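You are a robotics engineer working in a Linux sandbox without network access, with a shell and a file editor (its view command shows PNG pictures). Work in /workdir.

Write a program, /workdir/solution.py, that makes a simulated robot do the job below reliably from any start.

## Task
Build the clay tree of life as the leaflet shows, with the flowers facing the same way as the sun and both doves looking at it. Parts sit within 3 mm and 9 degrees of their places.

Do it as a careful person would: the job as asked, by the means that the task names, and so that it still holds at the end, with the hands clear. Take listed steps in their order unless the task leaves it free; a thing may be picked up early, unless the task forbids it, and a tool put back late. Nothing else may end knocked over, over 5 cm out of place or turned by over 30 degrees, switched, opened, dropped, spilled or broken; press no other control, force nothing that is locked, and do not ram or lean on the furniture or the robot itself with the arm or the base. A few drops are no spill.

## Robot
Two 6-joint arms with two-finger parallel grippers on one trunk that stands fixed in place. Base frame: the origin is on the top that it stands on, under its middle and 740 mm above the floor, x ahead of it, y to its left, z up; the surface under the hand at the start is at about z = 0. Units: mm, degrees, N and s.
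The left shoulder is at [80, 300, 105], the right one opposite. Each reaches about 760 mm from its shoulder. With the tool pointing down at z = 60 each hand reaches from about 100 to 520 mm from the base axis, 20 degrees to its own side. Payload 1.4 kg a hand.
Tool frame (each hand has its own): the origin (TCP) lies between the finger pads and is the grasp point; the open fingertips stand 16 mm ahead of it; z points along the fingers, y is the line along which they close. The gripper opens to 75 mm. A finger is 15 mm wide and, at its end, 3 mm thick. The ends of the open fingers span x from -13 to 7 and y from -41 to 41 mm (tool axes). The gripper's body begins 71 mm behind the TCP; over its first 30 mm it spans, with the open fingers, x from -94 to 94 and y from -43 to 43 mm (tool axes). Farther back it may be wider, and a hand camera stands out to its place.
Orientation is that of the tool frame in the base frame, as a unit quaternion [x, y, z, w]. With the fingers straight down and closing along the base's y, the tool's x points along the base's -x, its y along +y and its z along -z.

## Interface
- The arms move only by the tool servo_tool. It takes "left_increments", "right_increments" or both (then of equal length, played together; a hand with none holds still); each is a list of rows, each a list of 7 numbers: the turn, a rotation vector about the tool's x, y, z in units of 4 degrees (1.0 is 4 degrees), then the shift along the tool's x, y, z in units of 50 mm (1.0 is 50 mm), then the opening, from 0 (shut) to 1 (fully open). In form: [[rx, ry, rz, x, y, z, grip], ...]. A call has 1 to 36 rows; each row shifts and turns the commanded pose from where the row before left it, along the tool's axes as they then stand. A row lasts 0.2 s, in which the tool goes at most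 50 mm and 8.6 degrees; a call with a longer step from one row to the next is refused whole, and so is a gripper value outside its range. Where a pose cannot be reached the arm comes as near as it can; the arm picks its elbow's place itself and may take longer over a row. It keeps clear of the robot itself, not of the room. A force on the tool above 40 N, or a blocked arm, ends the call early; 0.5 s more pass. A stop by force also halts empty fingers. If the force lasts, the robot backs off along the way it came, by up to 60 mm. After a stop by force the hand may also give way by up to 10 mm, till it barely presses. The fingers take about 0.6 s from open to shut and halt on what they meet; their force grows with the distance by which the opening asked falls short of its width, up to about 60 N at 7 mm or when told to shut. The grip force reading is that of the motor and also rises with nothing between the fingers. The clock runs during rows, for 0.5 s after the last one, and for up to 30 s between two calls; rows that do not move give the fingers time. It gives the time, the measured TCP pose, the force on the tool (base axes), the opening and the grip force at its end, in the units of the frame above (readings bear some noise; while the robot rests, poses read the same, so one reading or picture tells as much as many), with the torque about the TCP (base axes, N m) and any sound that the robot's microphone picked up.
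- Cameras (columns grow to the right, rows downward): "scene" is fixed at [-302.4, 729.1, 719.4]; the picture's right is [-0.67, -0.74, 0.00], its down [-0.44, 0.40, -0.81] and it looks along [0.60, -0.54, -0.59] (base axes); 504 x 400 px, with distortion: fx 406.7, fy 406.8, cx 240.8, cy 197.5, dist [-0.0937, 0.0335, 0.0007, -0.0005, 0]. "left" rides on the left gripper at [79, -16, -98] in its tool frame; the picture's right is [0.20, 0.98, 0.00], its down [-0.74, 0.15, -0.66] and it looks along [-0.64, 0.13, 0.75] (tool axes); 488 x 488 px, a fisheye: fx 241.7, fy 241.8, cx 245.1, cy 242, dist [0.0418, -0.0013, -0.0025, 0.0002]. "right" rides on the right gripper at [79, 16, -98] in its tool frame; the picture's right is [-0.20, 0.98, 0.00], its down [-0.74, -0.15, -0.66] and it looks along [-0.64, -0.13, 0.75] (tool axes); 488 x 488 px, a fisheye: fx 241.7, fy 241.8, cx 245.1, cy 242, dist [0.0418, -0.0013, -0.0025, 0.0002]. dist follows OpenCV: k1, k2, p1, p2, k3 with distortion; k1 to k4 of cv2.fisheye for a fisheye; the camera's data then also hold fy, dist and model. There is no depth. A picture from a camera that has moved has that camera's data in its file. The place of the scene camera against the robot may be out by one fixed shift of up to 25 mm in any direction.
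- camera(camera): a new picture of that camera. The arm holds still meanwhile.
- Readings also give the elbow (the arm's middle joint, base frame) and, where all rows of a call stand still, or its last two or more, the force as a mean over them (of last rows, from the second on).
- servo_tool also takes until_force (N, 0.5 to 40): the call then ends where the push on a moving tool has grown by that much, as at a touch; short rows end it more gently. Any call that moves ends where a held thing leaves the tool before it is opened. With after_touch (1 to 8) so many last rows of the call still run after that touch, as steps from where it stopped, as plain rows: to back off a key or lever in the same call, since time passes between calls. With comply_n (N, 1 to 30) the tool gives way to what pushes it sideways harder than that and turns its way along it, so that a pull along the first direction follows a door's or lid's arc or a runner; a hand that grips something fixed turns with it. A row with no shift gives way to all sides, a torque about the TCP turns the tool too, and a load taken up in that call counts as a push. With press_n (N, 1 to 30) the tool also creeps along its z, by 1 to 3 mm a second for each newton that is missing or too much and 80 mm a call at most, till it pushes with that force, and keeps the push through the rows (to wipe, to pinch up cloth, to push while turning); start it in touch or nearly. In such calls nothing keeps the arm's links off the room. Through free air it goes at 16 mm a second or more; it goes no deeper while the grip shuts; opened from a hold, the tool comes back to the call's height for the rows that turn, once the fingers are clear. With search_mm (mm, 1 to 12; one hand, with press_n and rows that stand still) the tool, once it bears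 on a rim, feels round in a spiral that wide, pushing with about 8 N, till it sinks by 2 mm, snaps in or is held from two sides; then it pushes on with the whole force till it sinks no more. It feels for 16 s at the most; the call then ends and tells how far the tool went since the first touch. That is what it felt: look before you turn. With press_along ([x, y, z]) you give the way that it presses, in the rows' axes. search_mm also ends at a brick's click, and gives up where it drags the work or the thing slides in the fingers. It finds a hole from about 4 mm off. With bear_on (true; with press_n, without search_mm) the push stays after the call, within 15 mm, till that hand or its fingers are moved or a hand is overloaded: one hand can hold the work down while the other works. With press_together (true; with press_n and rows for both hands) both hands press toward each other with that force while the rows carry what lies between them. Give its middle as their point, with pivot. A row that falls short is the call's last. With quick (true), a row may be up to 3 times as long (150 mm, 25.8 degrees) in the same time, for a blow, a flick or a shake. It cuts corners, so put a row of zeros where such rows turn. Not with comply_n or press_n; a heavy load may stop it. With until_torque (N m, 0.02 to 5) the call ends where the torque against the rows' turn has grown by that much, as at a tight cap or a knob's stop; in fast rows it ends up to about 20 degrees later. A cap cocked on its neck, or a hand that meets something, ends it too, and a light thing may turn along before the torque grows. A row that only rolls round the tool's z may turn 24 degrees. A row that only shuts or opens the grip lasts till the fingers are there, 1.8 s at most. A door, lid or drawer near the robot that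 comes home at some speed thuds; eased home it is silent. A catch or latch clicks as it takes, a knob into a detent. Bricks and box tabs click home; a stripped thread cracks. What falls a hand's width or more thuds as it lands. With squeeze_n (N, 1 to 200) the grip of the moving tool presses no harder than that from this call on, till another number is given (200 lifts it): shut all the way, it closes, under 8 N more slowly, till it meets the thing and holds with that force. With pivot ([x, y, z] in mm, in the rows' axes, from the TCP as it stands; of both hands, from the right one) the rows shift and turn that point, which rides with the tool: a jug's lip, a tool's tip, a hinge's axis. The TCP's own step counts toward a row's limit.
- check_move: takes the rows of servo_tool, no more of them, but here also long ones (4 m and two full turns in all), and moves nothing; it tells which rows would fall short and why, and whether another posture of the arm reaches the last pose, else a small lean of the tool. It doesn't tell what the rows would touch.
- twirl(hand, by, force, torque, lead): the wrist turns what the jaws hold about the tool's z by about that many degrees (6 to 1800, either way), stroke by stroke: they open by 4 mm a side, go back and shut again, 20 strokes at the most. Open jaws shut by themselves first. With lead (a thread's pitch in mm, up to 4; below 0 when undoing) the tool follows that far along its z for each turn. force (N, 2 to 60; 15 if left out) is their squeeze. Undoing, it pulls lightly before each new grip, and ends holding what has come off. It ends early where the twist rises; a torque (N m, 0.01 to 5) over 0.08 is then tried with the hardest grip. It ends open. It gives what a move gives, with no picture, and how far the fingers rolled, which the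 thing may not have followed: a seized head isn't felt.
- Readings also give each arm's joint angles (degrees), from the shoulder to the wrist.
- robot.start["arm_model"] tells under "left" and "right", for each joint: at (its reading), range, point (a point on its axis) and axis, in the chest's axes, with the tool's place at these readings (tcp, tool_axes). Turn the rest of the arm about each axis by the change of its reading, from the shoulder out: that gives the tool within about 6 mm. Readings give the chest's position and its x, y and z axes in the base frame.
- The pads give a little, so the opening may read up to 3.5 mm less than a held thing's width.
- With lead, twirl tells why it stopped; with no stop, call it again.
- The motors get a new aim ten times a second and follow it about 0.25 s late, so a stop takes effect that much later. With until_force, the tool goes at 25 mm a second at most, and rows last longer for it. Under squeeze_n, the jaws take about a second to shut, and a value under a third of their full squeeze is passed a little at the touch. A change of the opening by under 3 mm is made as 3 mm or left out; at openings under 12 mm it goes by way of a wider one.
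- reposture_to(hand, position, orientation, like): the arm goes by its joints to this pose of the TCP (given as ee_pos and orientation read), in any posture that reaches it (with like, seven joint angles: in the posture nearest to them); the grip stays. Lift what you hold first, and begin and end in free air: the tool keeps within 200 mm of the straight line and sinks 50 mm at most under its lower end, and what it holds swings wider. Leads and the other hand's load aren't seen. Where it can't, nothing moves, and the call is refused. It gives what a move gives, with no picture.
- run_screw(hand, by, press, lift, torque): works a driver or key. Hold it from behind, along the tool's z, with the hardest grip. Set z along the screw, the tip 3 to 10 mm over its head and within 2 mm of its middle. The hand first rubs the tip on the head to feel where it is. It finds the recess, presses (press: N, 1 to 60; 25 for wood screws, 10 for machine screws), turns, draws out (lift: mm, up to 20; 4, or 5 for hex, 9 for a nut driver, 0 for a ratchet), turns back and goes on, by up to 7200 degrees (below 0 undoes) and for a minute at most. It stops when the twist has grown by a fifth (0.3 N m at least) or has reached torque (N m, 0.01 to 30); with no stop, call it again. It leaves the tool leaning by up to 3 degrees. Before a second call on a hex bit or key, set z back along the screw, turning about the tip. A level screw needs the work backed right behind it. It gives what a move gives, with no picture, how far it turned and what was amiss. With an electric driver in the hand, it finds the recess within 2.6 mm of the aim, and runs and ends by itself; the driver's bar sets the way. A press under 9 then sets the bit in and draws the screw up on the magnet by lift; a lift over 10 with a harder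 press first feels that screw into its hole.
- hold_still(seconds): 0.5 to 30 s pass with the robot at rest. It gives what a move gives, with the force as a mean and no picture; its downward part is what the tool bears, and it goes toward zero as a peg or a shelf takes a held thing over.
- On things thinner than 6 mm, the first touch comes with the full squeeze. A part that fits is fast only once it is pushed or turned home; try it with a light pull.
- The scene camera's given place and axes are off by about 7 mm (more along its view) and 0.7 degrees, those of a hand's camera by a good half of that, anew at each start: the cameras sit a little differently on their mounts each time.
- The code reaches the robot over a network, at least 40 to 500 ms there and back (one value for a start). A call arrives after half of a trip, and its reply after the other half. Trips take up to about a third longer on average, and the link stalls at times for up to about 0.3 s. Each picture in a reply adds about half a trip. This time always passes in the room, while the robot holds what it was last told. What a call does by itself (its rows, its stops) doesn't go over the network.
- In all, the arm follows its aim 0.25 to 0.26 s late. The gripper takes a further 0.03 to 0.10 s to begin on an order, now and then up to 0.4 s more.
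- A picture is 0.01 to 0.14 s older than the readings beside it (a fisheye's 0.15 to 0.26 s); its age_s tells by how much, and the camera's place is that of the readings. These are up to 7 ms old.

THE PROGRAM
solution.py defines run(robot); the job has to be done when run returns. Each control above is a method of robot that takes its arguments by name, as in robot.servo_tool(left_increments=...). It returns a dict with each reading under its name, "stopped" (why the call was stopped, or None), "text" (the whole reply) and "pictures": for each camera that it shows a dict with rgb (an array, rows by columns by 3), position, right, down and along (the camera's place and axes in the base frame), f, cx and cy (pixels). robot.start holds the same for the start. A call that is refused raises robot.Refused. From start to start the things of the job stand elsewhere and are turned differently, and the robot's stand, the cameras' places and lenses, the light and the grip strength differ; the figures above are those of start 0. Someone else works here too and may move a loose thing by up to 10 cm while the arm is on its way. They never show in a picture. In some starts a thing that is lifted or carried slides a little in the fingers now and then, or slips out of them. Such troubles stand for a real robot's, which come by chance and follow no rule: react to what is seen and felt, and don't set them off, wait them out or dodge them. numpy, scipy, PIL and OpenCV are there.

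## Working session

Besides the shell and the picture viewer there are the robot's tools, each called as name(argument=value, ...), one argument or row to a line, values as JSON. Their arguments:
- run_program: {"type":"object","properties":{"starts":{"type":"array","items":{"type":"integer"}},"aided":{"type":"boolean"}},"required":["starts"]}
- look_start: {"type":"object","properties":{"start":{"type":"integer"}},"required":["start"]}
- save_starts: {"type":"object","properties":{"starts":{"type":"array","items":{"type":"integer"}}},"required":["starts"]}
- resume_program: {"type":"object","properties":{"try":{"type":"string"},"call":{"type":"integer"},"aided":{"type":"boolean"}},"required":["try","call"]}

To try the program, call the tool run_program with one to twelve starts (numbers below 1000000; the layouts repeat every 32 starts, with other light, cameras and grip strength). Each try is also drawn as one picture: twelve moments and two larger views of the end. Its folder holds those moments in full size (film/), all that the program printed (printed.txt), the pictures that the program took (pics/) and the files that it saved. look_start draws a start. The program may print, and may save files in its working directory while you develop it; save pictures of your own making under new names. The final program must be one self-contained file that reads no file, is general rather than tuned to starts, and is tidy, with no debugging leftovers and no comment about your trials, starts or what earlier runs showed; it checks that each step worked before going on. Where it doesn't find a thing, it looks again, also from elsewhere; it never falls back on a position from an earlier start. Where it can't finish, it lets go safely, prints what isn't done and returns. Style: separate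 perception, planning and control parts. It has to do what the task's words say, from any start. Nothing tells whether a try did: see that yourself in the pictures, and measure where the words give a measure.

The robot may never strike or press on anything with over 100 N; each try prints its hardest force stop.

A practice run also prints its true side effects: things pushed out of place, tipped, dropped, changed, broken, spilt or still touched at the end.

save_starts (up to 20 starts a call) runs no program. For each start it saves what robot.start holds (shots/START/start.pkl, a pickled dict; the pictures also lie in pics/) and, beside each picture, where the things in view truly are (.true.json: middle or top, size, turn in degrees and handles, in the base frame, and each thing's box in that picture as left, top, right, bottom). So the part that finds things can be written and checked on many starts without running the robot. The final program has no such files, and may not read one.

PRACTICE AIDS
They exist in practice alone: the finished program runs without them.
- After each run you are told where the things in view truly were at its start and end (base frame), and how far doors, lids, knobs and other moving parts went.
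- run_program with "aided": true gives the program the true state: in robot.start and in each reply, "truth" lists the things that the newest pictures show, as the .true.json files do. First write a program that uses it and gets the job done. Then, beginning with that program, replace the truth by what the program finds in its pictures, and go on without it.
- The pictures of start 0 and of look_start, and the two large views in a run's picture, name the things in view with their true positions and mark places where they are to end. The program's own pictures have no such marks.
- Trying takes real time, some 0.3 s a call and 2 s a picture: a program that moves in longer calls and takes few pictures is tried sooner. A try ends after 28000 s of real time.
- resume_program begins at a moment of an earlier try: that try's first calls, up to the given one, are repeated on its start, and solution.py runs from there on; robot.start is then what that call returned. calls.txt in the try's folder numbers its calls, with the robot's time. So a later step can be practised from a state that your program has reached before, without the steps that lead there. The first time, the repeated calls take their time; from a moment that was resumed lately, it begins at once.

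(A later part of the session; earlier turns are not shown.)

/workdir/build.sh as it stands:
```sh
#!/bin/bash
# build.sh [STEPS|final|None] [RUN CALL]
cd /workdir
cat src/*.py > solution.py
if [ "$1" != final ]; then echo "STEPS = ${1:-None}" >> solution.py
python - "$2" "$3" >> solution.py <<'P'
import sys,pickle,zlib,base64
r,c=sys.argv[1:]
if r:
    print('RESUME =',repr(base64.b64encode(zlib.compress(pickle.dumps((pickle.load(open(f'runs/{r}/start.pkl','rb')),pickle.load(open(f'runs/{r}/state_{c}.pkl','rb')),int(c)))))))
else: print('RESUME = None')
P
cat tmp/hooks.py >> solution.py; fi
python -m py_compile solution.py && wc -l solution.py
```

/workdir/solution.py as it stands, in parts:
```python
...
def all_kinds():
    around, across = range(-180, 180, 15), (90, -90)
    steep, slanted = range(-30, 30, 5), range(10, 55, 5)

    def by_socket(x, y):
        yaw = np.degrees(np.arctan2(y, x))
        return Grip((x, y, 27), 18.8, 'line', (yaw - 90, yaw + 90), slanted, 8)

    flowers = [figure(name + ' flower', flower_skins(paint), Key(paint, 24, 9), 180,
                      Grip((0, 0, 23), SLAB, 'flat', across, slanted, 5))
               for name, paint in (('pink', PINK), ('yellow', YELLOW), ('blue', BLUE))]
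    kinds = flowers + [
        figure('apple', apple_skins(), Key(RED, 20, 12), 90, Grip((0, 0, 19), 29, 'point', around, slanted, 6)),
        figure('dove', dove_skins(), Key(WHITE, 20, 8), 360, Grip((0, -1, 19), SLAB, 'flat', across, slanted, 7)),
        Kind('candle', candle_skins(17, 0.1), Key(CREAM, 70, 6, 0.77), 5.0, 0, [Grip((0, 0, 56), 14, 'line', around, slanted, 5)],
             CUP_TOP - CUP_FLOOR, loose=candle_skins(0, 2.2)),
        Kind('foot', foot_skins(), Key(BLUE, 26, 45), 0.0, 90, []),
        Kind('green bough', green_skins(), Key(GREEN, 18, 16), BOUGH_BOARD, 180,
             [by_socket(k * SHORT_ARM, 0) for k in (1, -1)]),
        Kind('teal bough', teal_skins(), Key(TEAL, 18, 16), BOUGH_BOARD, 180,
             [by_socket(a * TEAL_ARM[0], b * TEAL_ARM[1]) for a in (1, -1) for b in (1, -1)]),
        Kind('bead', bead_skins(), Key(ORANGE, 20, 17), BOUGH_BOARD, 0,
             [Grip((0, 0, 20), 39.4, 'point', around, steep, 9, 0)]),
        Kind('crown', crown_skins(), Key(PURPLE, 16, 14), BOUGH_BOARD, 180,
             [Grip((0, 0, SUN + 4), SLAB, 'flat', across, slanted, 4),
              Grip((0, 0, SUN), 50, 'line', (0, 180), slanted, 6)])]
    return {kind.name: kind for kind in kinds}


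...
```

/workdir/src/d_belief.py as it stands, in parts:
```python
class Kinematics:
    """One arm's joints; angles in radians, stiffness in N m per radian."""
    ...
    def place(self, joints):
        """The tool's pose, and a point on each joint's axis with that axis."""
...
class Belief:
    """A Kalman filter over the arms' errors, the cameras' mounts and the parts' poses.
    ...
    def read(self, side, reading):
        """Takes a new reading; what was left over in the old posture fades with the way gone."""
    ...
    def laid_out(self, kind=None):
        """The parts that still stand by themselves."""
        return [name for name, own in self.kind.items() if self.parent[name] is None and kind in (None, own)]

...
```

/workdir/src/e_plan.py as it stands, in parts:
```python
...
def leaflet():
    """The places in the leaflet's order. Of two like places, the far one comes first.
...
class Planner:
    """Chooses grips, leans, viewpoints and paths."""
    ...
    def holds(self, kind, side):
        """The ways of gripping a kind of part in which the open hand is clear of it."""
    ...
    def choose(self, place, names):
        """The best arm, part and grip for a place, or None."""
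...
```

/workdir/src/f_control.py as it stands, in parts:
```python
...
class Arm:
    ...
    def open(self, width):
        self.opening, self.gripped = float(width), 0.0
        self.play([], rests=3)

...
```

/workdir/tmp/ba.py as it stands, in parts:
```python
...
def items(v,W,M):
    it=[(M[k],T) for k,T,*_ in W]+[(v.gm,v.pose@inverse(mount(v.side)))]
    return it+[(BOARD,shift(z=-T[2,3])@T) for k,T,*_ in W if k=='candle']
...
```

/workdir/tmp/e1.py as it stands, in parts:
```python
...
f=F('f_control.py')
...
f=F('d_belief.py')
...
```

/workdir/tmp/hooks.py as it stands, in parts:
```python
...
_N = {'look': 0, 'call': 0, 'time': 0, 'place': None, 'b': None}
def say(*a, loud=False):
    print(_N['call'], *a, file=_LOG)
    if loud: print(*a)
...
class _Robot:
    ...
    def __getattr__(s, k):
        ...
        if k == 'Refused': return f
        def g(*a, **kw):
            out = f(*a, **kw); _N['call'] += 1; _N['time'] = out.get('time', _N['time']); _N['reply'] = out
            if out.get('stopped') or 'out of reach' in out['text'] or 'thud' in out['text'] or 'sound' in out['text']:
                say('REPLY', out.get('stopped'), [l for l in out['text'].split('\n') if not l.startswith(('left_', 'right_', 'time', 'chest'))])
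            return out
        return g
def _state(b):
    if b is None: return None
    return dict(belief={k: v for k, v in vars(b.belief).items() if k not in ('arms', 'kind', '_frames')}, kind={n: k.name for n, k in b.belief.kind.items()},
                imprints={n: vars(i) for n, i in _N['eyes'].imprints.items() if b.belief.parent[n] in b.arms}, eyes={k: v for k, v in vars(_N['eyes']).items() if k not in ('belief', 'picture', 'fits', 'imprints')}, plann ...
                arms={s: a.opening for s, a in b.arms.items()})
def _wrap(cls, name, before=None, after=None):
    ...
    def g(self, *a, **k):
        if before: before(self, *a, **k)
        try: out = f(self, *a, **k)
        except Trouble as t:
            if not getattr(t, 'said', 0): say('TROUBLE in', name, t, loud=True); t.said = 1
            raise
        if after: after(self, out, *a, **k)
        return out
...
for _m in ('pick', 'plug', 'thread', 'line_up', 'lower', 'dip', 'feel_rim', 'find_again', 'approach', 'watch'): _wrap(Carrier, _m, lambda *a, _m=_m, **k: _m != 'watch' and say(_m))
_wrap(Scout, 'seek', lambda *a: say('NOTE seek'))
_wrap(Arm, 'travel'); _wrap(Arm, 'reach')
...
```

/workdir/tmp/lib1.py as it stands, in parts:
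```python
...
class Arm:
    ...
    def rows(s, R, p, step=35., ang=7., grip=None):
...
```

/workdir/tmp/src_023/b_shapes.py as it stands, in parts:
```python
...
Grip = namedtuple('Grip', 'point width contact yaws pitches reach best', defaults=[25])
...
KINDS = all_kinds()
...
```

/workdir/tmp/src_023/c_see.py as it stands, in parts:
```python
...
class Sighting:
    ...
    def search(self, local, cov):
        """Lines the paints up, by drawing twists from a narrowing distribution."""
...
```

```bash
cd /workdir && awk '$1>=243 && $1<=316' runs/026_start45/log.txt | cut -c1-190 | grep -v "^[0-9]* *r lag" | head -60; awk '$1>=262 && $1<=290' runs/026_start45/log.txt | cut -c1-190 | grep "^[0-9]* *r lag"
```

```text
243 look 58 r grbo1:86/92 pifl1:67/86  
243 PLACED pink flower 1 [-0.  -0.   0.8] [ 3.  -0.5 -0.3] holder [-0.1  0.1 -0.1] 
243 FILL candle [  0.  123.2  33.3] time 564.1
243 PLAN candle 1 right [ 0  0 56] yaw 60 pitch 40 spin 15 score -0.49
243 pick
245    r 39 366.5,-331.9,105.5 lag 2.0,1.4,-2.0 F 0,0,1 w 29.1 
246 look 59 r ca1:93/100 grbo1:71/79  
247    r 1 369.4,-331.9,83.6 lag -0.5,0.6,-0.2 F -0,0,0 w 29.1 
248 look 60 r ca1:89/100 grbo1:75/80  
249    r 1 369.8,-330.7,62.2 lag -0.8,-0.3,1.3 F -0,-0,1 w 29.1 
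250    r 1 368.7,-331.2,62.3 lag 0.1,-0.0,1.0 F 0,0,-1 w 29.1 
251 look 61 r ca1:89/100 grbo1:73/76  
252    r 1 369.1,-331.8,63.7 lag -0.3,0.5,-0.4 F -2,1,-1 w 29.1 
253    r 0 369.2,-330.7,64.0 lag -0.3,-0.6,-0.7 F 1,0,0 w 12.9 
254 look 62 r ca1:77/96 do2:73/79 yefl2:71/88 grbo1:75/82 fo1:84/74 do1:69/88 blfl1:84/88 ca2:80/100 yefl1:65/84  
255    r 1 369.5,-331.3,95.8 lag -0.2,0.2,0.4 F 0,0,0 w 12.9 
256 look 63 r ca1:80/98 grbo1:78/80 inhand 35.1,0.1,48.0 
256 plug
256 approach
258    r 49 210.0,202.2,168.3 lag 2.3,0.7,-2.1 F 1,1,1 w 12.9 tip -0.6,1.0,27.4 lean -5.0,-4.9 yaw 15.4 
259 look 64 r ca1:64/91 grbo1:93/92 tip -1.9,0.8,27.4 lean -4.9,-4.9 yaw 15.5 inhand 35.1,0.1,48.0 sd 1.1 
259 dip
259 line_up
262 look 65 r ca1:68/91 grbo1:84/96 tip 1.1,1.2,5.9 lean -5.1,-5.0 yaw 15.1 inhand 35.0,0.0,48.0 sd 1.1 
262 lower
269 push_home
276 look 66 r ca1:51/88 grbo1:85/91 tip 2.3,3.9,0.2 lean -1.6,-2.8 yaw 14.9 inhand 35.0,-0.0,48.0 sd 1.0 
276 LEFT 17.2 origin 2.3,3.9,14.9
277 feel_rim
277 line_up
279 look 67 r ca1:49/90 grbo1:89/94 tip 3.7,-0.1,4.2 lean 1.1,1.7 yaw 15.0 inhand 35.0,-0.0,48.0 sd 1.0 
282 look 68 r ca1:50/90 grbo1:91/94 tip 3.9,-2.0,8.2 lean 0.3,-0.1 yaw 15.0 inhand 35.0,-0.0,48.0 sd 1.0 
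282 lower
290 look 69 r ca1:47/90 grbo1:87/94 tip 5.9,-2.1,0.4 lean -0.4,-1.0 yaw 14.6 inhand 35.1,-0.1,48.3 sd 2.3 
290 NOTE touch tip 5.9,-2.1,0.4 lean -0.4,-1.0 yaw 14.6 inhand 35.1,-0.1,48.3 sd 2.3
290 touched tip 6.1,-1.6,0.0 lean -0.4,-1.0 yaw 14.6 inhand 34.9,-0.2,48.9 sd 1.7
291 dip
291 line_up
294 look 70 r ca1:59/89 grbo1:86/89 tip -2.6,1.9,3.6 lean 4.8,-4.1 yaw 15.0 inhand 34.7,-0.2,48.9 sd 1.5 
296 look 71 r ca1:55/89 grbo1:88/92 tip -1.4,2.1,5.8 lean 5.0,-5.2 yaw 15.1 inhand 34.6,-0.2,49.0 sd 1.5 
296 lower
303 push_home
313 look 72 r grbo1:85/95 tip -0.0,0.4,-14.9 lean -0.4,-1.9 yaw 14.5 inhand 34.6,-0.2,49.0 sd 1.5 
313 LEFT 0.0 origin -0.0,0.4,-0.2
313 release
314    r 0 215.5,205.4,123.4 lag 0.0,-0.9,-2.6 F -1,-1,-0 w 28.8 tip 0.1,-0.4,-15.8 lean -0.2,-1.9 yaw 14.6 
315    r 1 215.0,206.0,153.1 lag 0.1,0.2,0.4 F -0,-3,-1 w 28.8 
316 look 73 r grbo1:86/94 ca1:82/99  
316 PLACED candle 1 [-0.1  0.1  0.4] [ 0.2 -0.1 15. ] holder [ 0.3 -0.1 -0.2] 
316 FILL candle [   0.  -123.2   33.3] time 704.0
316 PLAN candle 2 right [ 0  0 56] yaw 75 pitch 25 spin 0 score -0.18
316 pick
263    r lag -0.7,-0.1,-2.1 F -0,-0,0 w 12.9 tip 2.4,1.6,4.7 lean -5.1,-5.0 yaw 15.0 
264    r lag 0.1,-0.3,0.7 F 0,1,2 w 12.9 tip 1.6,1.8,-0.6 lean -5.1,-5.1 yaw 15.1 
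265    r lag 0.3,-0.4,-0.0 F -0,1,1 w 12.9 tip 1.4,2.0,-1.1 lean -5.1,-5.2 yaw 15.0 
266    r lag 0.2,-0.7,-0.3 F -1,0,2 w 12.9 tip 1.5,2.3,-2.0 lean -5.1,-5.2 yaw 15.0 
267    r lag -0.0,-0.9,-0.1 F -0,-1,1 w 12.9 tip 1.7,2.5,-3.4 lean -5.1,-5.1 yaw 15.0 
268    r lag -0.2,-1.0,-0.9 F 0,-0,2 w 12.9 tip 2.0,2.7,-3.7 lean -5.2,-5.2 yaw 14.9 
269    r lag -3.2,-4.9,-3.6 F -1,-2,1 w 12.9 tip 3.4,2.5,-3.8 lean -0.7,-0.4 yaw 14.8 
270    r lag -3.3,-8.1,-6.2 F 2,1,6 w 12.9 tip 2.4,2.9,-4.8 lean -0.5,-0.5 yaw 15.0 
271    r lag -3.8,-8.3,-6.9 F -2,-3,5 w 12.9 tip 2.8,3.0,-5.1 lean -0.4,-0.4 yaw 14.9 
272    r lag -4.4,-11.2,-10.5 F 0,0,8 w 12.9 tip 2.7,3.1,-5.5 lean -0.4,-0.5 yaw 15.0 
273    r lag -5.3,-14.4,-13.1 F -0,-0,11 w 12.9 tip 2.8,3.3,-6.8 lean -0.4,-0.5 yaw 14.9 
274    r lag -5.4,-14.5,-14.3 F 0,-1,11 w 12.9 tip 2.9,3.4,-6.9 lean -0.4,-0.5 yaw 15.0 
275    r lag -2.4,-4.3,-3.2 F -2,-3,3 w 12.9 tip 2.7,4.7,-4.4 lean -0.5,-1.2 yaw 14.9 
277    r lag -1.2,-1.8,-0.5 F 0,-3,-1 w 12.9 tip 1.6,2.2,7.4 lean -0.4,-0.5 yaw 15.1 
278    r lag 0.1,-0.4,0.1 F -2,-3,-0 w 12.9 tip 3.9,-1.5,7.8 lean 0.1,0.1 yaw 14.8 
280    r lag 1.3,1.0,3.9 F 1,3,0 w 12.9 tip 2.3,-3.5,3.9 lean 0.8,0.8 yaw 15.0 
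281    r lag 0.4,0.1,-0.5 F 0,3,1 w 12.9 tip 3.6,-1.7,8.5 lean 0.3,-0.2 yaw 15.0 
283    r lag -0.2,0.9,0.1 F 0,2,1 w 12.9 tip 4.2,-2.6,4.9 lean 0.3,-0.1 yaw 15.0 
284    r lag 0.3,0.0,-0.5 F 1,2,1 w 12.9 tip 4.1,-1.7,4.1 lean -0.3,-0.1 yaw 14.8 
285    r lag -0.1,-0.3,-0.7 F -0,2,1 w 12.9 tip 4.5,-1.4,2.8 lean -0.3,-0.1 yaw 14.8 
286    r lag -0.4,-0.5,-1.3 F 1,2,1 w 12.9 tip 4.8,-1.1,1.9 lean -0.3,-0.1 yaw 14.8 
287    r lag -0.3,-0.9,-1.0 F 1,2,0 w 12.9 tip 4.7,-0.6,0.1 lean -0.3,-0.3 yaw 14.8 
288    r lag -0.2,-1.4,-1.6 F 1,2,1 w 12.9 tip 4.6,-0.1,-0.8 lean -0.3,-0.3 yaw 14.8 
289    r lag -1.6,-2.9,-3.2 F 1,2,1 w 12.9 tip 5.3,-1.5,-1.2 lean -0.3,-0.2 yaw 14.8 
```

```bash
cd /workdir && ls runs | sed 's/_start.*//' | uniq -c | tr '\n' ' '; echo; for d in runs/02[0-6]_*; do grep -H "NOTE jolt" $d/log.txt | python3 -c "
import sys,re
for l in sys.stdin:
    m=re.search(r'runs/(\S+)/log.txt:(\d+) NOTE jolt (\[.*?\]) (\S+) (.*)',l)
    if not m: continue
    px=[int(x) for x in m[3][1:-1].split()]
    if px[1]<=-3: print(m[1],m[2],m[3],m[4],m[5][:70])
"; done
```

```text
      1 002       1 004       1 005       1 006       2 007       2 008       1 009       1 010       1 011       1 012       2 013       2 014       2 015       1 016       1 017       4 018       1 019      12 020       1 021      12 022      12 023       1 024       1 025      12 026 
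022_start18 434 [-1 -8] 0.66 yellow flower 2 0.1,1.1,-4.8,3.9,-0.1,-0.5
022_start18 715 [-1 -6] 0.53 dove 1 0.1,0.1,-3.1,-1.6,-0.1,-0.0
022_start20 38 [ 4 -6] 0.64 green bough 1 0.4,-1.1,-5.4,-0.4,-0.7,1.1
022_start23 39 [ 4 -8] 0.56 green bough 1 0.2,-1.4,-6.7,-0.4,-0.3,1.6
022_start27 564 [  1 -14] 0.18 bead 2 -0.2,-0.1,-15.3,-1.1,-1.8,-0.3
022_start27 609 [ 1 -3] 0.46 crown 1 1.8,2.2,-1.7,2.4,-1.7,0.3
023_start28 219 [ 0 -5] 0.60 pink flower 1 -0.1,-0.2,-2.5,0.4,-0.0,-0.2
023_start32 208 [ 0 -3] 0.72 pink flower 1 -0.0,0.0,-1.3,0.5,-0.1,-0.1
023_start33 55 [ 2 -4] 0.70 green bough 1 0.1,-1.1,-3.9,-0.2,-0.3,1.0
023_start33 561 [-1 -8] 0.78 blue flower 2 -0.0,0.5,-3.5,2.4,-0.2,-0.2
023_start33 732 [-1 -7] 0.72 dove 2 0.0,-0.0,-4.4,-1.4,-0.1,0.5
023_start34 599 [ 1 -7] 0.72 bead 2 0.7,-0.4,-4.0,-0.8,-1.4,0.1
023_start36 201 [ 0 -4] 0.68 pink flower 2 0.0,-0.3,-2.1,-1.4,-0.1,0.1
023_start36 584 [ 0 -3] 0.81 blue flower 1 0.0,0.0,-1.7,0.8,-0.0,0.0
024_start36 745 [ 0 -7] 0.59 dove 1 0.1,0.4,-3.6,-0.4,-0.2,0.0
025_start28 445 [  4 -13] 0.45 teal bough 1 0.5,-0.8,-9.6,-2.7,-2.6,-1.1
026_start41 177 [ 0 -4] 0.73 pink flower 2 0.0,-0.0,-2.0,-1.0,-0.1,0.1
026_start43 538 [-1 -5] 0.83 blue flower 2 -0.1,0.1,-2.6,1.0,-0.1,-0.2
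026_start43 661 [-1 -7] 0.82 dove 2 -0.0,0.0,-3.5,-0.2,-0.4,0.3
026_start46 615 [ 0 -3] 0.56 crown 1 -0.3,-2.0,-1.7,-2.1,0.6,0.0
026_start47 450 [ -1 -12] 0.64 yellow flower 2 0.0,0.2,-5.8,1.8,-0.1,0.0
026_start47 660 [ 0 -3] 0.45 crown 1 -0.3,-2.3,-1.5,-2.4,0.7,-0.3
026_start49 35 [ 3 -7] 0.32 green bough 1 0.1,-4.4,-7.8,-1.2,0.0,3.8
026_start50 643 [-1 -4] 0.45 crown 1 0.2,-2.4,-2.2,-2.6,0.1,-0.0
```

```bash
cd /workdir && cat tmp/t13.py | head -30; cat > tmp/t21.py <<'EOF'
exec(open('tmp/dev.py').read())
def load(run,call):
    st=pickle.load(open(f'runs/{run}/start.pkl','rb')); S,step=pickle.load(open(f'runs/{run}/state_{call}.pkl','rb'))
    arms={k:Kinematics(st,k) for k in('left','right')}
    B=Belief(arms,{k:np.eye(4) for k in arms}); B.__dict__.update(S['belief']); B.kind={n:KINDS[k] for n,k in S['kind'].items()}; B._frames={}
    P=Planner(B); vars(P).update(S['planner']); return B,P,step
def desc(plan):
    if not plan: return 'None'
    h=plan.hold; return '%s%+4.0f p%2.0f s%4d %.2f'%(plan.side[0],np.degrees(np.arctan2(-h[0,1],h[1,1])),np.degrees(np.arcsin(-h[2,0])),plan.spin,plan.score)
def calls(run): return sorted(int(f.split('_')[-1][:-4]) for f in glob.glob(f'runs/{run}/state_*.pkl'))
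if __name__=='__main__' and len(sys.argv)>1:
  old={k:list(v.grips) for k,v in KINDS.items()}
  def deeper(g,dz,dr=0,**k): return g._replace(point=(g.point[0],g.point[1],g.point[2]-dz),reach=g.reach-dr,**k)
  new=dict(old)
  for k in ('green bough','teal bough'): new[k]=[deeper(g,6) for g in old[k]]
  new['bead']=[deeper(g,4,2,pitches=range(-30,40,5)) for g in old['bead']]
  new['crown']=[deeper(g,6) for g in old['crown']]
  for run in sys.argv[1:]:
    cs=calls(run)
    for step in (0,7,8,13,14):
        B,P,s=load(run,cs[step]); place=leaflet()[s]; out=[]
        for G in (old,new):
            KINDS[place.kind].grips=G[place.kind]; out.append(desc(P.choose(place,B.laid_out(KINDS[place.kind]))))
        print(run,place.kind.ljust(12),' | '.join(out),flush=True)
EOF
python tmp/t21.py 026_start40 026_start44 026_start51 > tmp/a.txt & python tmp/t21.py 026_start41 026_start50 023_start39 > tmp/b.txt; wait; cat tmp/a.txt tmp/b.txt
```

```text
exec(open('tmp/dev.py').read())
def load_state(run,call):
    S,step=pickle.load(open(f'runs/{run}/state_{call}.pkl','rb')); st=pickle.load(open(f'runs/{run}/start.pkl','rb'))
    arms={k:Kinematics(st,k) for k in('left','right')}
    B=Belief(arms,{k:np.eye(4) for k in arms}); B.__dict__.update(S['belief']); B.kind={n:KINDS[k] for n,k in S['kind'].items()}; B._frames={}
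    P=Planner(B); vars(P).update(S['planner']); return B,P,leaflet()[step]
if __name__=='__main__':
    B,P,place=load_state('021_start7',678)
    kind=KINDS['dove']; seat=P.seat(place); print(seat[:3,3],[ (n,B.pose(n)[:3,3],heading(B.pose(n))) for n in B.laid_out(kind)])
    grip=kind.grips[0]
    for side in B.arms:
      for name in B.laid_out(kind):
        room=Room(P,side,name,True); cloud=P.cloud(side,opening_for(grip))
        for yaw in (90,-90):
          for pitch in range(30,80,5):
            hold=shift(*grip.point)@tool_down(yaw,pitch)@shift(2,0,-grip.reach)
            a=P.ease(room,seat@hold,cloud,22); b=P.ease(room,B.pose(name)@hold,cloud,40)
            if a or (side=='left' and b): print(side,name,yaw,pitch,'%.2f %.2f'%(a,b),[ '%.1f'%P.joints(side,shift(z=z)@seat@hold)[1] for z in (0,22,40)],np.degrees(P.joints(side,shift(z=22)@seat@hold)[0]))
    print(np.degrees(B.arms['right'].limits))
    B,E,side,data,width,focus=restore('021_start7',132); P=Planner(B); vars(P).update(pickle.load(open('runs/021_start7/looks/132.pkl','rb'))[0]['planner'])
    cs=P.corners('right',place,0,12); print(cs)
    goal=P.poised(place,0,25,-OFFSET*cs[0],TILT*cs[0])@inverse(B.local['dove 2'])
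    t=time.time(); r=P.route('right',goal,12,0.03); print(time.time()-t)
    for p in r: print(p[:3,3],np.degrees(B.arms['right'].solve(p)[0]))
    print(gap_between(B.reading_for('right',goal),r[-1]))
026_start40 green bough  l -90 p25 s   0 -0.73 | None
026_start40 bead         l -75 p-25 s-105 -1.00 | l -90 p-25 s -90 -1.61
026_start40 teal bough   l -31 p25 s   0 -0.13 | None
026_start40 bead         l -30 p20 s   0 -0.77 | l -45 p15 s -30 -1.95
026_start40 crown        l  -0 p45 s   0 -0.57 | l  -0 p40 s   0 -0.50
026_start44 green bough  l +90 p30 s-180 -1.82 | None
026_start44 bead         l+120 p-30 s  60 -1.32 | l -90 p-25 s -90 -2.19
026_start44 teal bough   l -31 p25 s   0 -0.16 | None
026_start44 bead         l -45 p20 s  15 -0.85 | l -45 p15 s   0 -2.13
026_start44 crown        l  -0 p45 s   0 -0.57 | l  -0 p45 s   0 -0.53
026_start51 green bough  l +90 p30 s-180 -2.00 | None
026_start51 bead         l -75 p-20 s -90 -2.26 | l+105 p-15 s -15 -4.02
026_start51 teal bough   l -31 p25 s   0 -0.16 | None
026_start51 bead         l -30 p20 s   0 -0.82 | l -30 p15 s   0 -2.12
026_start51 crown        l  -0 p35 s   0 -0.34 | l  -0 p30 s   0 -0.31
026_start41 green bough  l -90 p20 s   0 -1.30 | None
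026_start41 bead         l -75 p-25 s-105 -1.13 | l -90 p-25 s -90 -1.69
026_start41 teal bough   l -31 p25 s   0 -0.15 | None
026_start41 bead         l -30 p20 s   0 -0.82 | l -30 p15 s   0 -2.03
026_start41 crown        l  -0 p45 s   0 -0.57 | l  -0 p45 s   0 -0.53
026_start50 green bough  l -90 p20 s   0 -1.36 | None
026_start50 bead         l -75 p-25 s-105 -1.16 | l -90 p-25 s -90 -1.71
026_start50 teal bough   l -31 p25 s   0 -0.16 | None
026_start50 bead         l -30 p20 s   0 -0.85 | l -45 p15 s   0 -2.18
026_start50 crown        l  -0 p45 s   0 -0.59 | l  -0 p45 s   0 -0.54
023_start39 green bough  l +90 p30 s-180 -1.91 | None
023_start39 bead         l -75 p-20 s -90 -2.08 | l +90 p-15 s   0 -3.56
023_start39 teal bough   l -31 p25 s   0 -0.15 | None
023_start39 bead         l -30 p20 s   0 -0.80 | l -30 p10 s   0 -1.99
023_start39 crown        l  -0 p30 s   0 -0.32 | l  -0 p30 s   0 -0.28
```

```bash
cd /workdir && cat > tmp/t22.py <<'EOF'
__name__='x'
exec(open('tmp/t21.py').read())
K=KINDS['teal bough']
for run in ('026_start40','026_start51','023_start28'):
    cs=calls(run); B,P,s=load(run,cs[8]); place=leaflet()[s]
    for z,reach in ((20,9),(17,9),(15,8)):
        K.grips=[Grip((0,0,z),35.6,'line',(90,-90,75,-75,105,-105),range(-30,45,5),reach)]
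        print(run,z,reach,len(list(P.holds(K,'left'))),desc(P.choose(place,B.laid_out(K))),flush=True)
EOF
python tmp/t22.py
```

```text
026_start40 20 9 80 l -90 p25 s   0 -0.50
026_start40 17 9 76 l -90 p25 s   0 -1.05
026_start40 15 8 72 l -90 p25 s   0 -2.79
026_start51 20 9 80 l -75 p20 s   0 -0.79
026_start51 17 9 76 l -75 p20 s   0 -1.28
026_start51 15 8 72 l -75 p20 s   0 -2.88
023_start28 20 9 80 l -75 p20 s   0 -0.54
023_start28 17 9 76 l -75 p20 s   0 -1.09
023_start28 15 8 72 l -75 p20 s   0 -2.86
```

```bash
cd /workdir && ./build.sh "[14]" 026_start41 619 && sed -i 's/Grip((0, 0, SUN), 50, /Grip((0, 0, SUN - 7), 50, /' solution.py && grep -n "SUN - 7" solution.py
```

```text
2234 solution.py
396:              Grip((0, 0, SUN - 7), 50, 'line', (0, 180), slanted, 6)])]
```

resume_program(
  try="026_start41",
  call=619,
)

```text
start 41: the program ran to its end; ended at 1515 s after 78 calls; force stops 0; side effects: none; picture: runs/027_start41/film.png
truly, at the start (base frame, mm): green bough middle [358.0, 377.0, 32.0], turned -91.0 degrees; teal bough middle [218.0, 308.0, 26.0], turned -91.0 degrees; sun crown middle [164.0, 451.0, 48.0], turned -91.0 degrees; orange bead middle [239.0, 493.0, 25.0], turned -91.0 degrees; orange bead middle [239.0, 421.0, 25.0], turned -91.0 degrees; candle middle [382.0, -192.0, 44.0], turned -94.0 degrees; candle middle [371.0, -335.0, 44.0], turned -94.0 degrees; pink flower middle [309.0, -331.0, 34.0], turned -94.0 degrees; pink flower middle [196.0, -178.0, 34.0], turned -94.0 degrees; red clay apple middle [320.0, -187.0, 31.0], turned -94.0 degrees; red clay apple middle [185.0, -321.0, 31.0], turned -94.0 degrees; yellow flower middle [253.0, -254.0, 34.0], turned -94.0 degrees; yellow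 flower middle [258.0, -182.0, 34.0], turned -94.0 degrees; blue flower middle [191.0, -250.0, 34.0], turned -94.0 degrees; blue flower middle [314.0, -259.0, 34.0], turned -94.0 degrees; white dove middle [376.0, -264.0, 32.0], turned -94.0 degrees
truly, at the end (base frame, mm): green bough middle [220.0, 90.0, 57.0], turned -90.0 degrees; teal bough middle [220.0, 90.0, 109.0], turned -90.0 degrees; sun crown middle [220.0, 90.0, 189.0], turned -91.0 degrees; orange bead middle [220.0, 90.0, 134.0], turned -96.0 degrees; orange bead middle [220.0, 90.0, 76.0], turned 158.0 degrees; candle middle [220.0, -33.0, 106.0], turned -93.0 degrees; candle middle [220.0, 213.0, 106.0], turned -80.0 degrees; pink flower middle [220.0, 10.0, 79.0], turned -90.0 degrees; pink flower middle [220.0, 170.0, 79.0], turned -90.0 degrees; red clay apple middle [282.0, 90.0, 76.0], turned -90.0 degrees; red clay apple middle [158.0, 90.0, 76.0], turned 0.0 degrees; yellow flower middle [189.0, 142.0, 137.0], turned -90.0 degrees; yellow flower middle [189.0, 38.0, 137.0], turned -90.0 degrees; blue flower middle [251.0, 38.0, 137.0], turned -90.0 degrees; blue flower middle [251.0, 143.0, 137.0], turned -90.0 degrees; white dove middle [376.0, -264.0, 32.0], turned -94.0 degrees
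calls 697 looks 25 real 158 cpu 34
```

```bash
cd /workdir && grep -v " on$" runs/027_start41/log.txt | cut -c1-200 | head -50
```

```text
619 look 1 l le:93/99  
619 look 2 r ri:68/75  
619 FILL crown [  0.    0.  150.2] time 0
619 PLAN crown 1 left [ 0.  0. 45.] yaw -0 pitch 40 spin 0 score -0.52
619 pick
622    l 78 173.5,447.7,97.9 lag 0.6,-0.8,-0.8 F -1,0,0 w 65.0 
623 look 3 l cr1:77/96  
624    l 1 174.3,446.8,77.2 lag 0.1,0.2,0.4 F -0,-1,-1 w 65.0 
625 look 4 l cr1:75/94  
626    l 1 174.0,447.7,58.0 lag 0.1,-0.6,-0.4 F 0,1,1 w 65.0 
627 look 5 l cr1:73/90  
628    l 0 175.1,446.8,58.2 lag -0.7,-0.3,-0.7 F -0,1,0 w 49.0 
629 look 6 l le:85/97 cr1:65/89  
630    l 1 174.3,447.4,89.1 lag 0.2,-0.2,1.1 F 0,1,-0 w 49.0 
631 look 7 l cr1:71/88 inhand 28.1,-0.1,40.0 
631 thread
631 approach
632 REPLY stopped in row 17 (left hand): the held thing left the tool; the commanded pose is now the measured one ["left joints allow a turn about the tool's z of: [50.0, -60.0]", 'heard: thud', 'stop
633 forget crown 1
634 REPLY None ['left hand out of reach, approached as far as the arm can: row 2 (row 2: joint 4 at its end (1 is at the shoulder); short by 4.0 mm and 0.0 degrees)', "left joints allow a turn about t
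634    l 1 182.2,442.4,245.3 lag 0.0,0.0,0.0 F -0,-0,-2 w 0.7 
634 survey
635    l 33 338.2,300.4,215.7 lag 1.8,-0.1,-0.7 F -2,0,-1 w 0.7 
636 look 8 l fo1:82/85  
637    l 23 238.5,476.7,216.1 lag -1.9,0.2,-1.1 F 1,1,-1 w 0.7 
638 look 9 l   
638 found crown 1 [182.2 409.2   8.3] -1 0.87 0.90
639    l 15 272.2,356.9,214.6 lag 0.3,0.2,0.4 F -1,-1,0 w 0.7 
640 look 10 l cr1:85/92 grbo1:88/84  
641    l 25 254.3,161.9,215.1 lag 2.0,0.2,-0.1 F -0,0,-0 w 0.7 
642 look 11 l fo1:82/76 grbo1:84/82 tebo1:85/86 be2:91/96 yefl2:66/89 blfl1:69/89 ap2:91/96 pifl2:60/91 ca1:91/98 blfl2:69/87 yefl1:65/83 ca2:73/98 ap1:74/90 pifl1:66/80  
642 foot 1 [226.9  84.2  -0.1] -1 120
642 dove 1 [ 245.  -332.    21.8] -6 33
642 dove 2 [ 375.1 -272.8   21.9] -6 49
642 crown 1 [182.  409.3   7.8] -2 1
642 PLAN crown 1 left [ 0.  0. 45.] yaw -0 pitch 40 spin 0 score -0.53
642 pick
644    l 51 176.5,408.8,95.9 lag 0.1,0.8,0.1 F 0,1,0 w 64.6 
645 look 12 l absent ['green bough 1', 'candle 1', 'foot 1'] cr1:74/96  
646    l 1 176.3,409.7,77.7 lag 0.2,0.2,-0.3 F 1,0,-0 w 64.6 
647 look 13 l absent ['candle 1'] cr1:75/94 fo1:83/84  
648    l 1 176.6,411.7,56.9 lag -0.2,-1.6,0.3 F 0,0,0 w 64.6 
649    l 1 177.0,410.3,56.9 lag -0.7,-0.4,0.4 F -1,0,1 w 64.6 
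650 look 14 l cr1:69/91  
651    l 0 176.5,410.3,57.5 lag -0.6,-0.0,-0.5 F -1,-0,-0 w 48.7 
652 look 15 l le:86/95 cr1:68/90 grbo1:73/76 ca1:80/98  
653    l 1 176.1,410.2,88.2 lag 0.1,-0.2,1.1 F 1,-1,-2 w 48.7 
654 look 16 l absent ['green bough 1', 'candle 1', 'foot 1'] cr1:71/89 inhand 27.0,0.2,39.5 
654 thread
654 approach
```

```bash
cd /workdir && python - <<'EOF'
s=open('tmp/hooks.py').read()
s=s.replace('''        def g(*a, **kw):
            out = f(*a, **kw);''','''        def g(*a, **kw):
            if k == 'servo_tool' and _N.get('drop') is not None:
                key = next(x for x in kw if x.endswith('increments')); rows = kw[key]
                if _N['drop'] < len(rows):
                    n = _N.pop('drop'); w = min(1, (_N['reply'][key[:-10]+'grip_width']+14)/75)
                    out = f(**{key: rows[:n]+[r[:6]+[w] for r in (rows[n:]+[[0]*7]*3)[:3]]}); _N['call'] += 1
                    say('NOTE dropped at', out[key[:-10]+'ee_pos'], 'thud' in out['text'], loud=True)
                    s.r.hold_still(seconds=2); out = f(**{key: [[0]*7]*6}); _N['call'] += 2
                    return dict(out, stopped='dropped')
                _N['drop'] -= len(rows)
            out = f(*a, **kw);''')
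s=s.replace('''_wrap(Scout, 'seek',''','''def _arm_drop(c, place, *a):
    done = _N.setdefault('dropped', set()); key = place.local.tobytes()
    if DROP and key not in done and place.holder:
        done.add(key); _N['drop'] = DROP if type(DROP) is int else int(np.random.default_rng().integers(*DROP))
_wrap(Carrier, 'approach', _arm_drop)
_wrap(Scout, 'seek',''')
open('tmp/hooks.py','w').write(s)
b=open('build.sh').read()
b=b.replace('''echo "STEPS = ${1:-None}" >> solution.py''','''echo "STEPS = ${1:-None}; DROP = ${DROP:-None}" >> solution.py''')
open('build.sh','w').write(b)
EOF
DROP="(1,34)" ./build.sh "[0,7,8,13,14]"; grep -n "^STEPS" solution.py
```

```text
2248 solution.py
2116:STEPS = [0,7,8,13,14]; DROP = (1,34)
```

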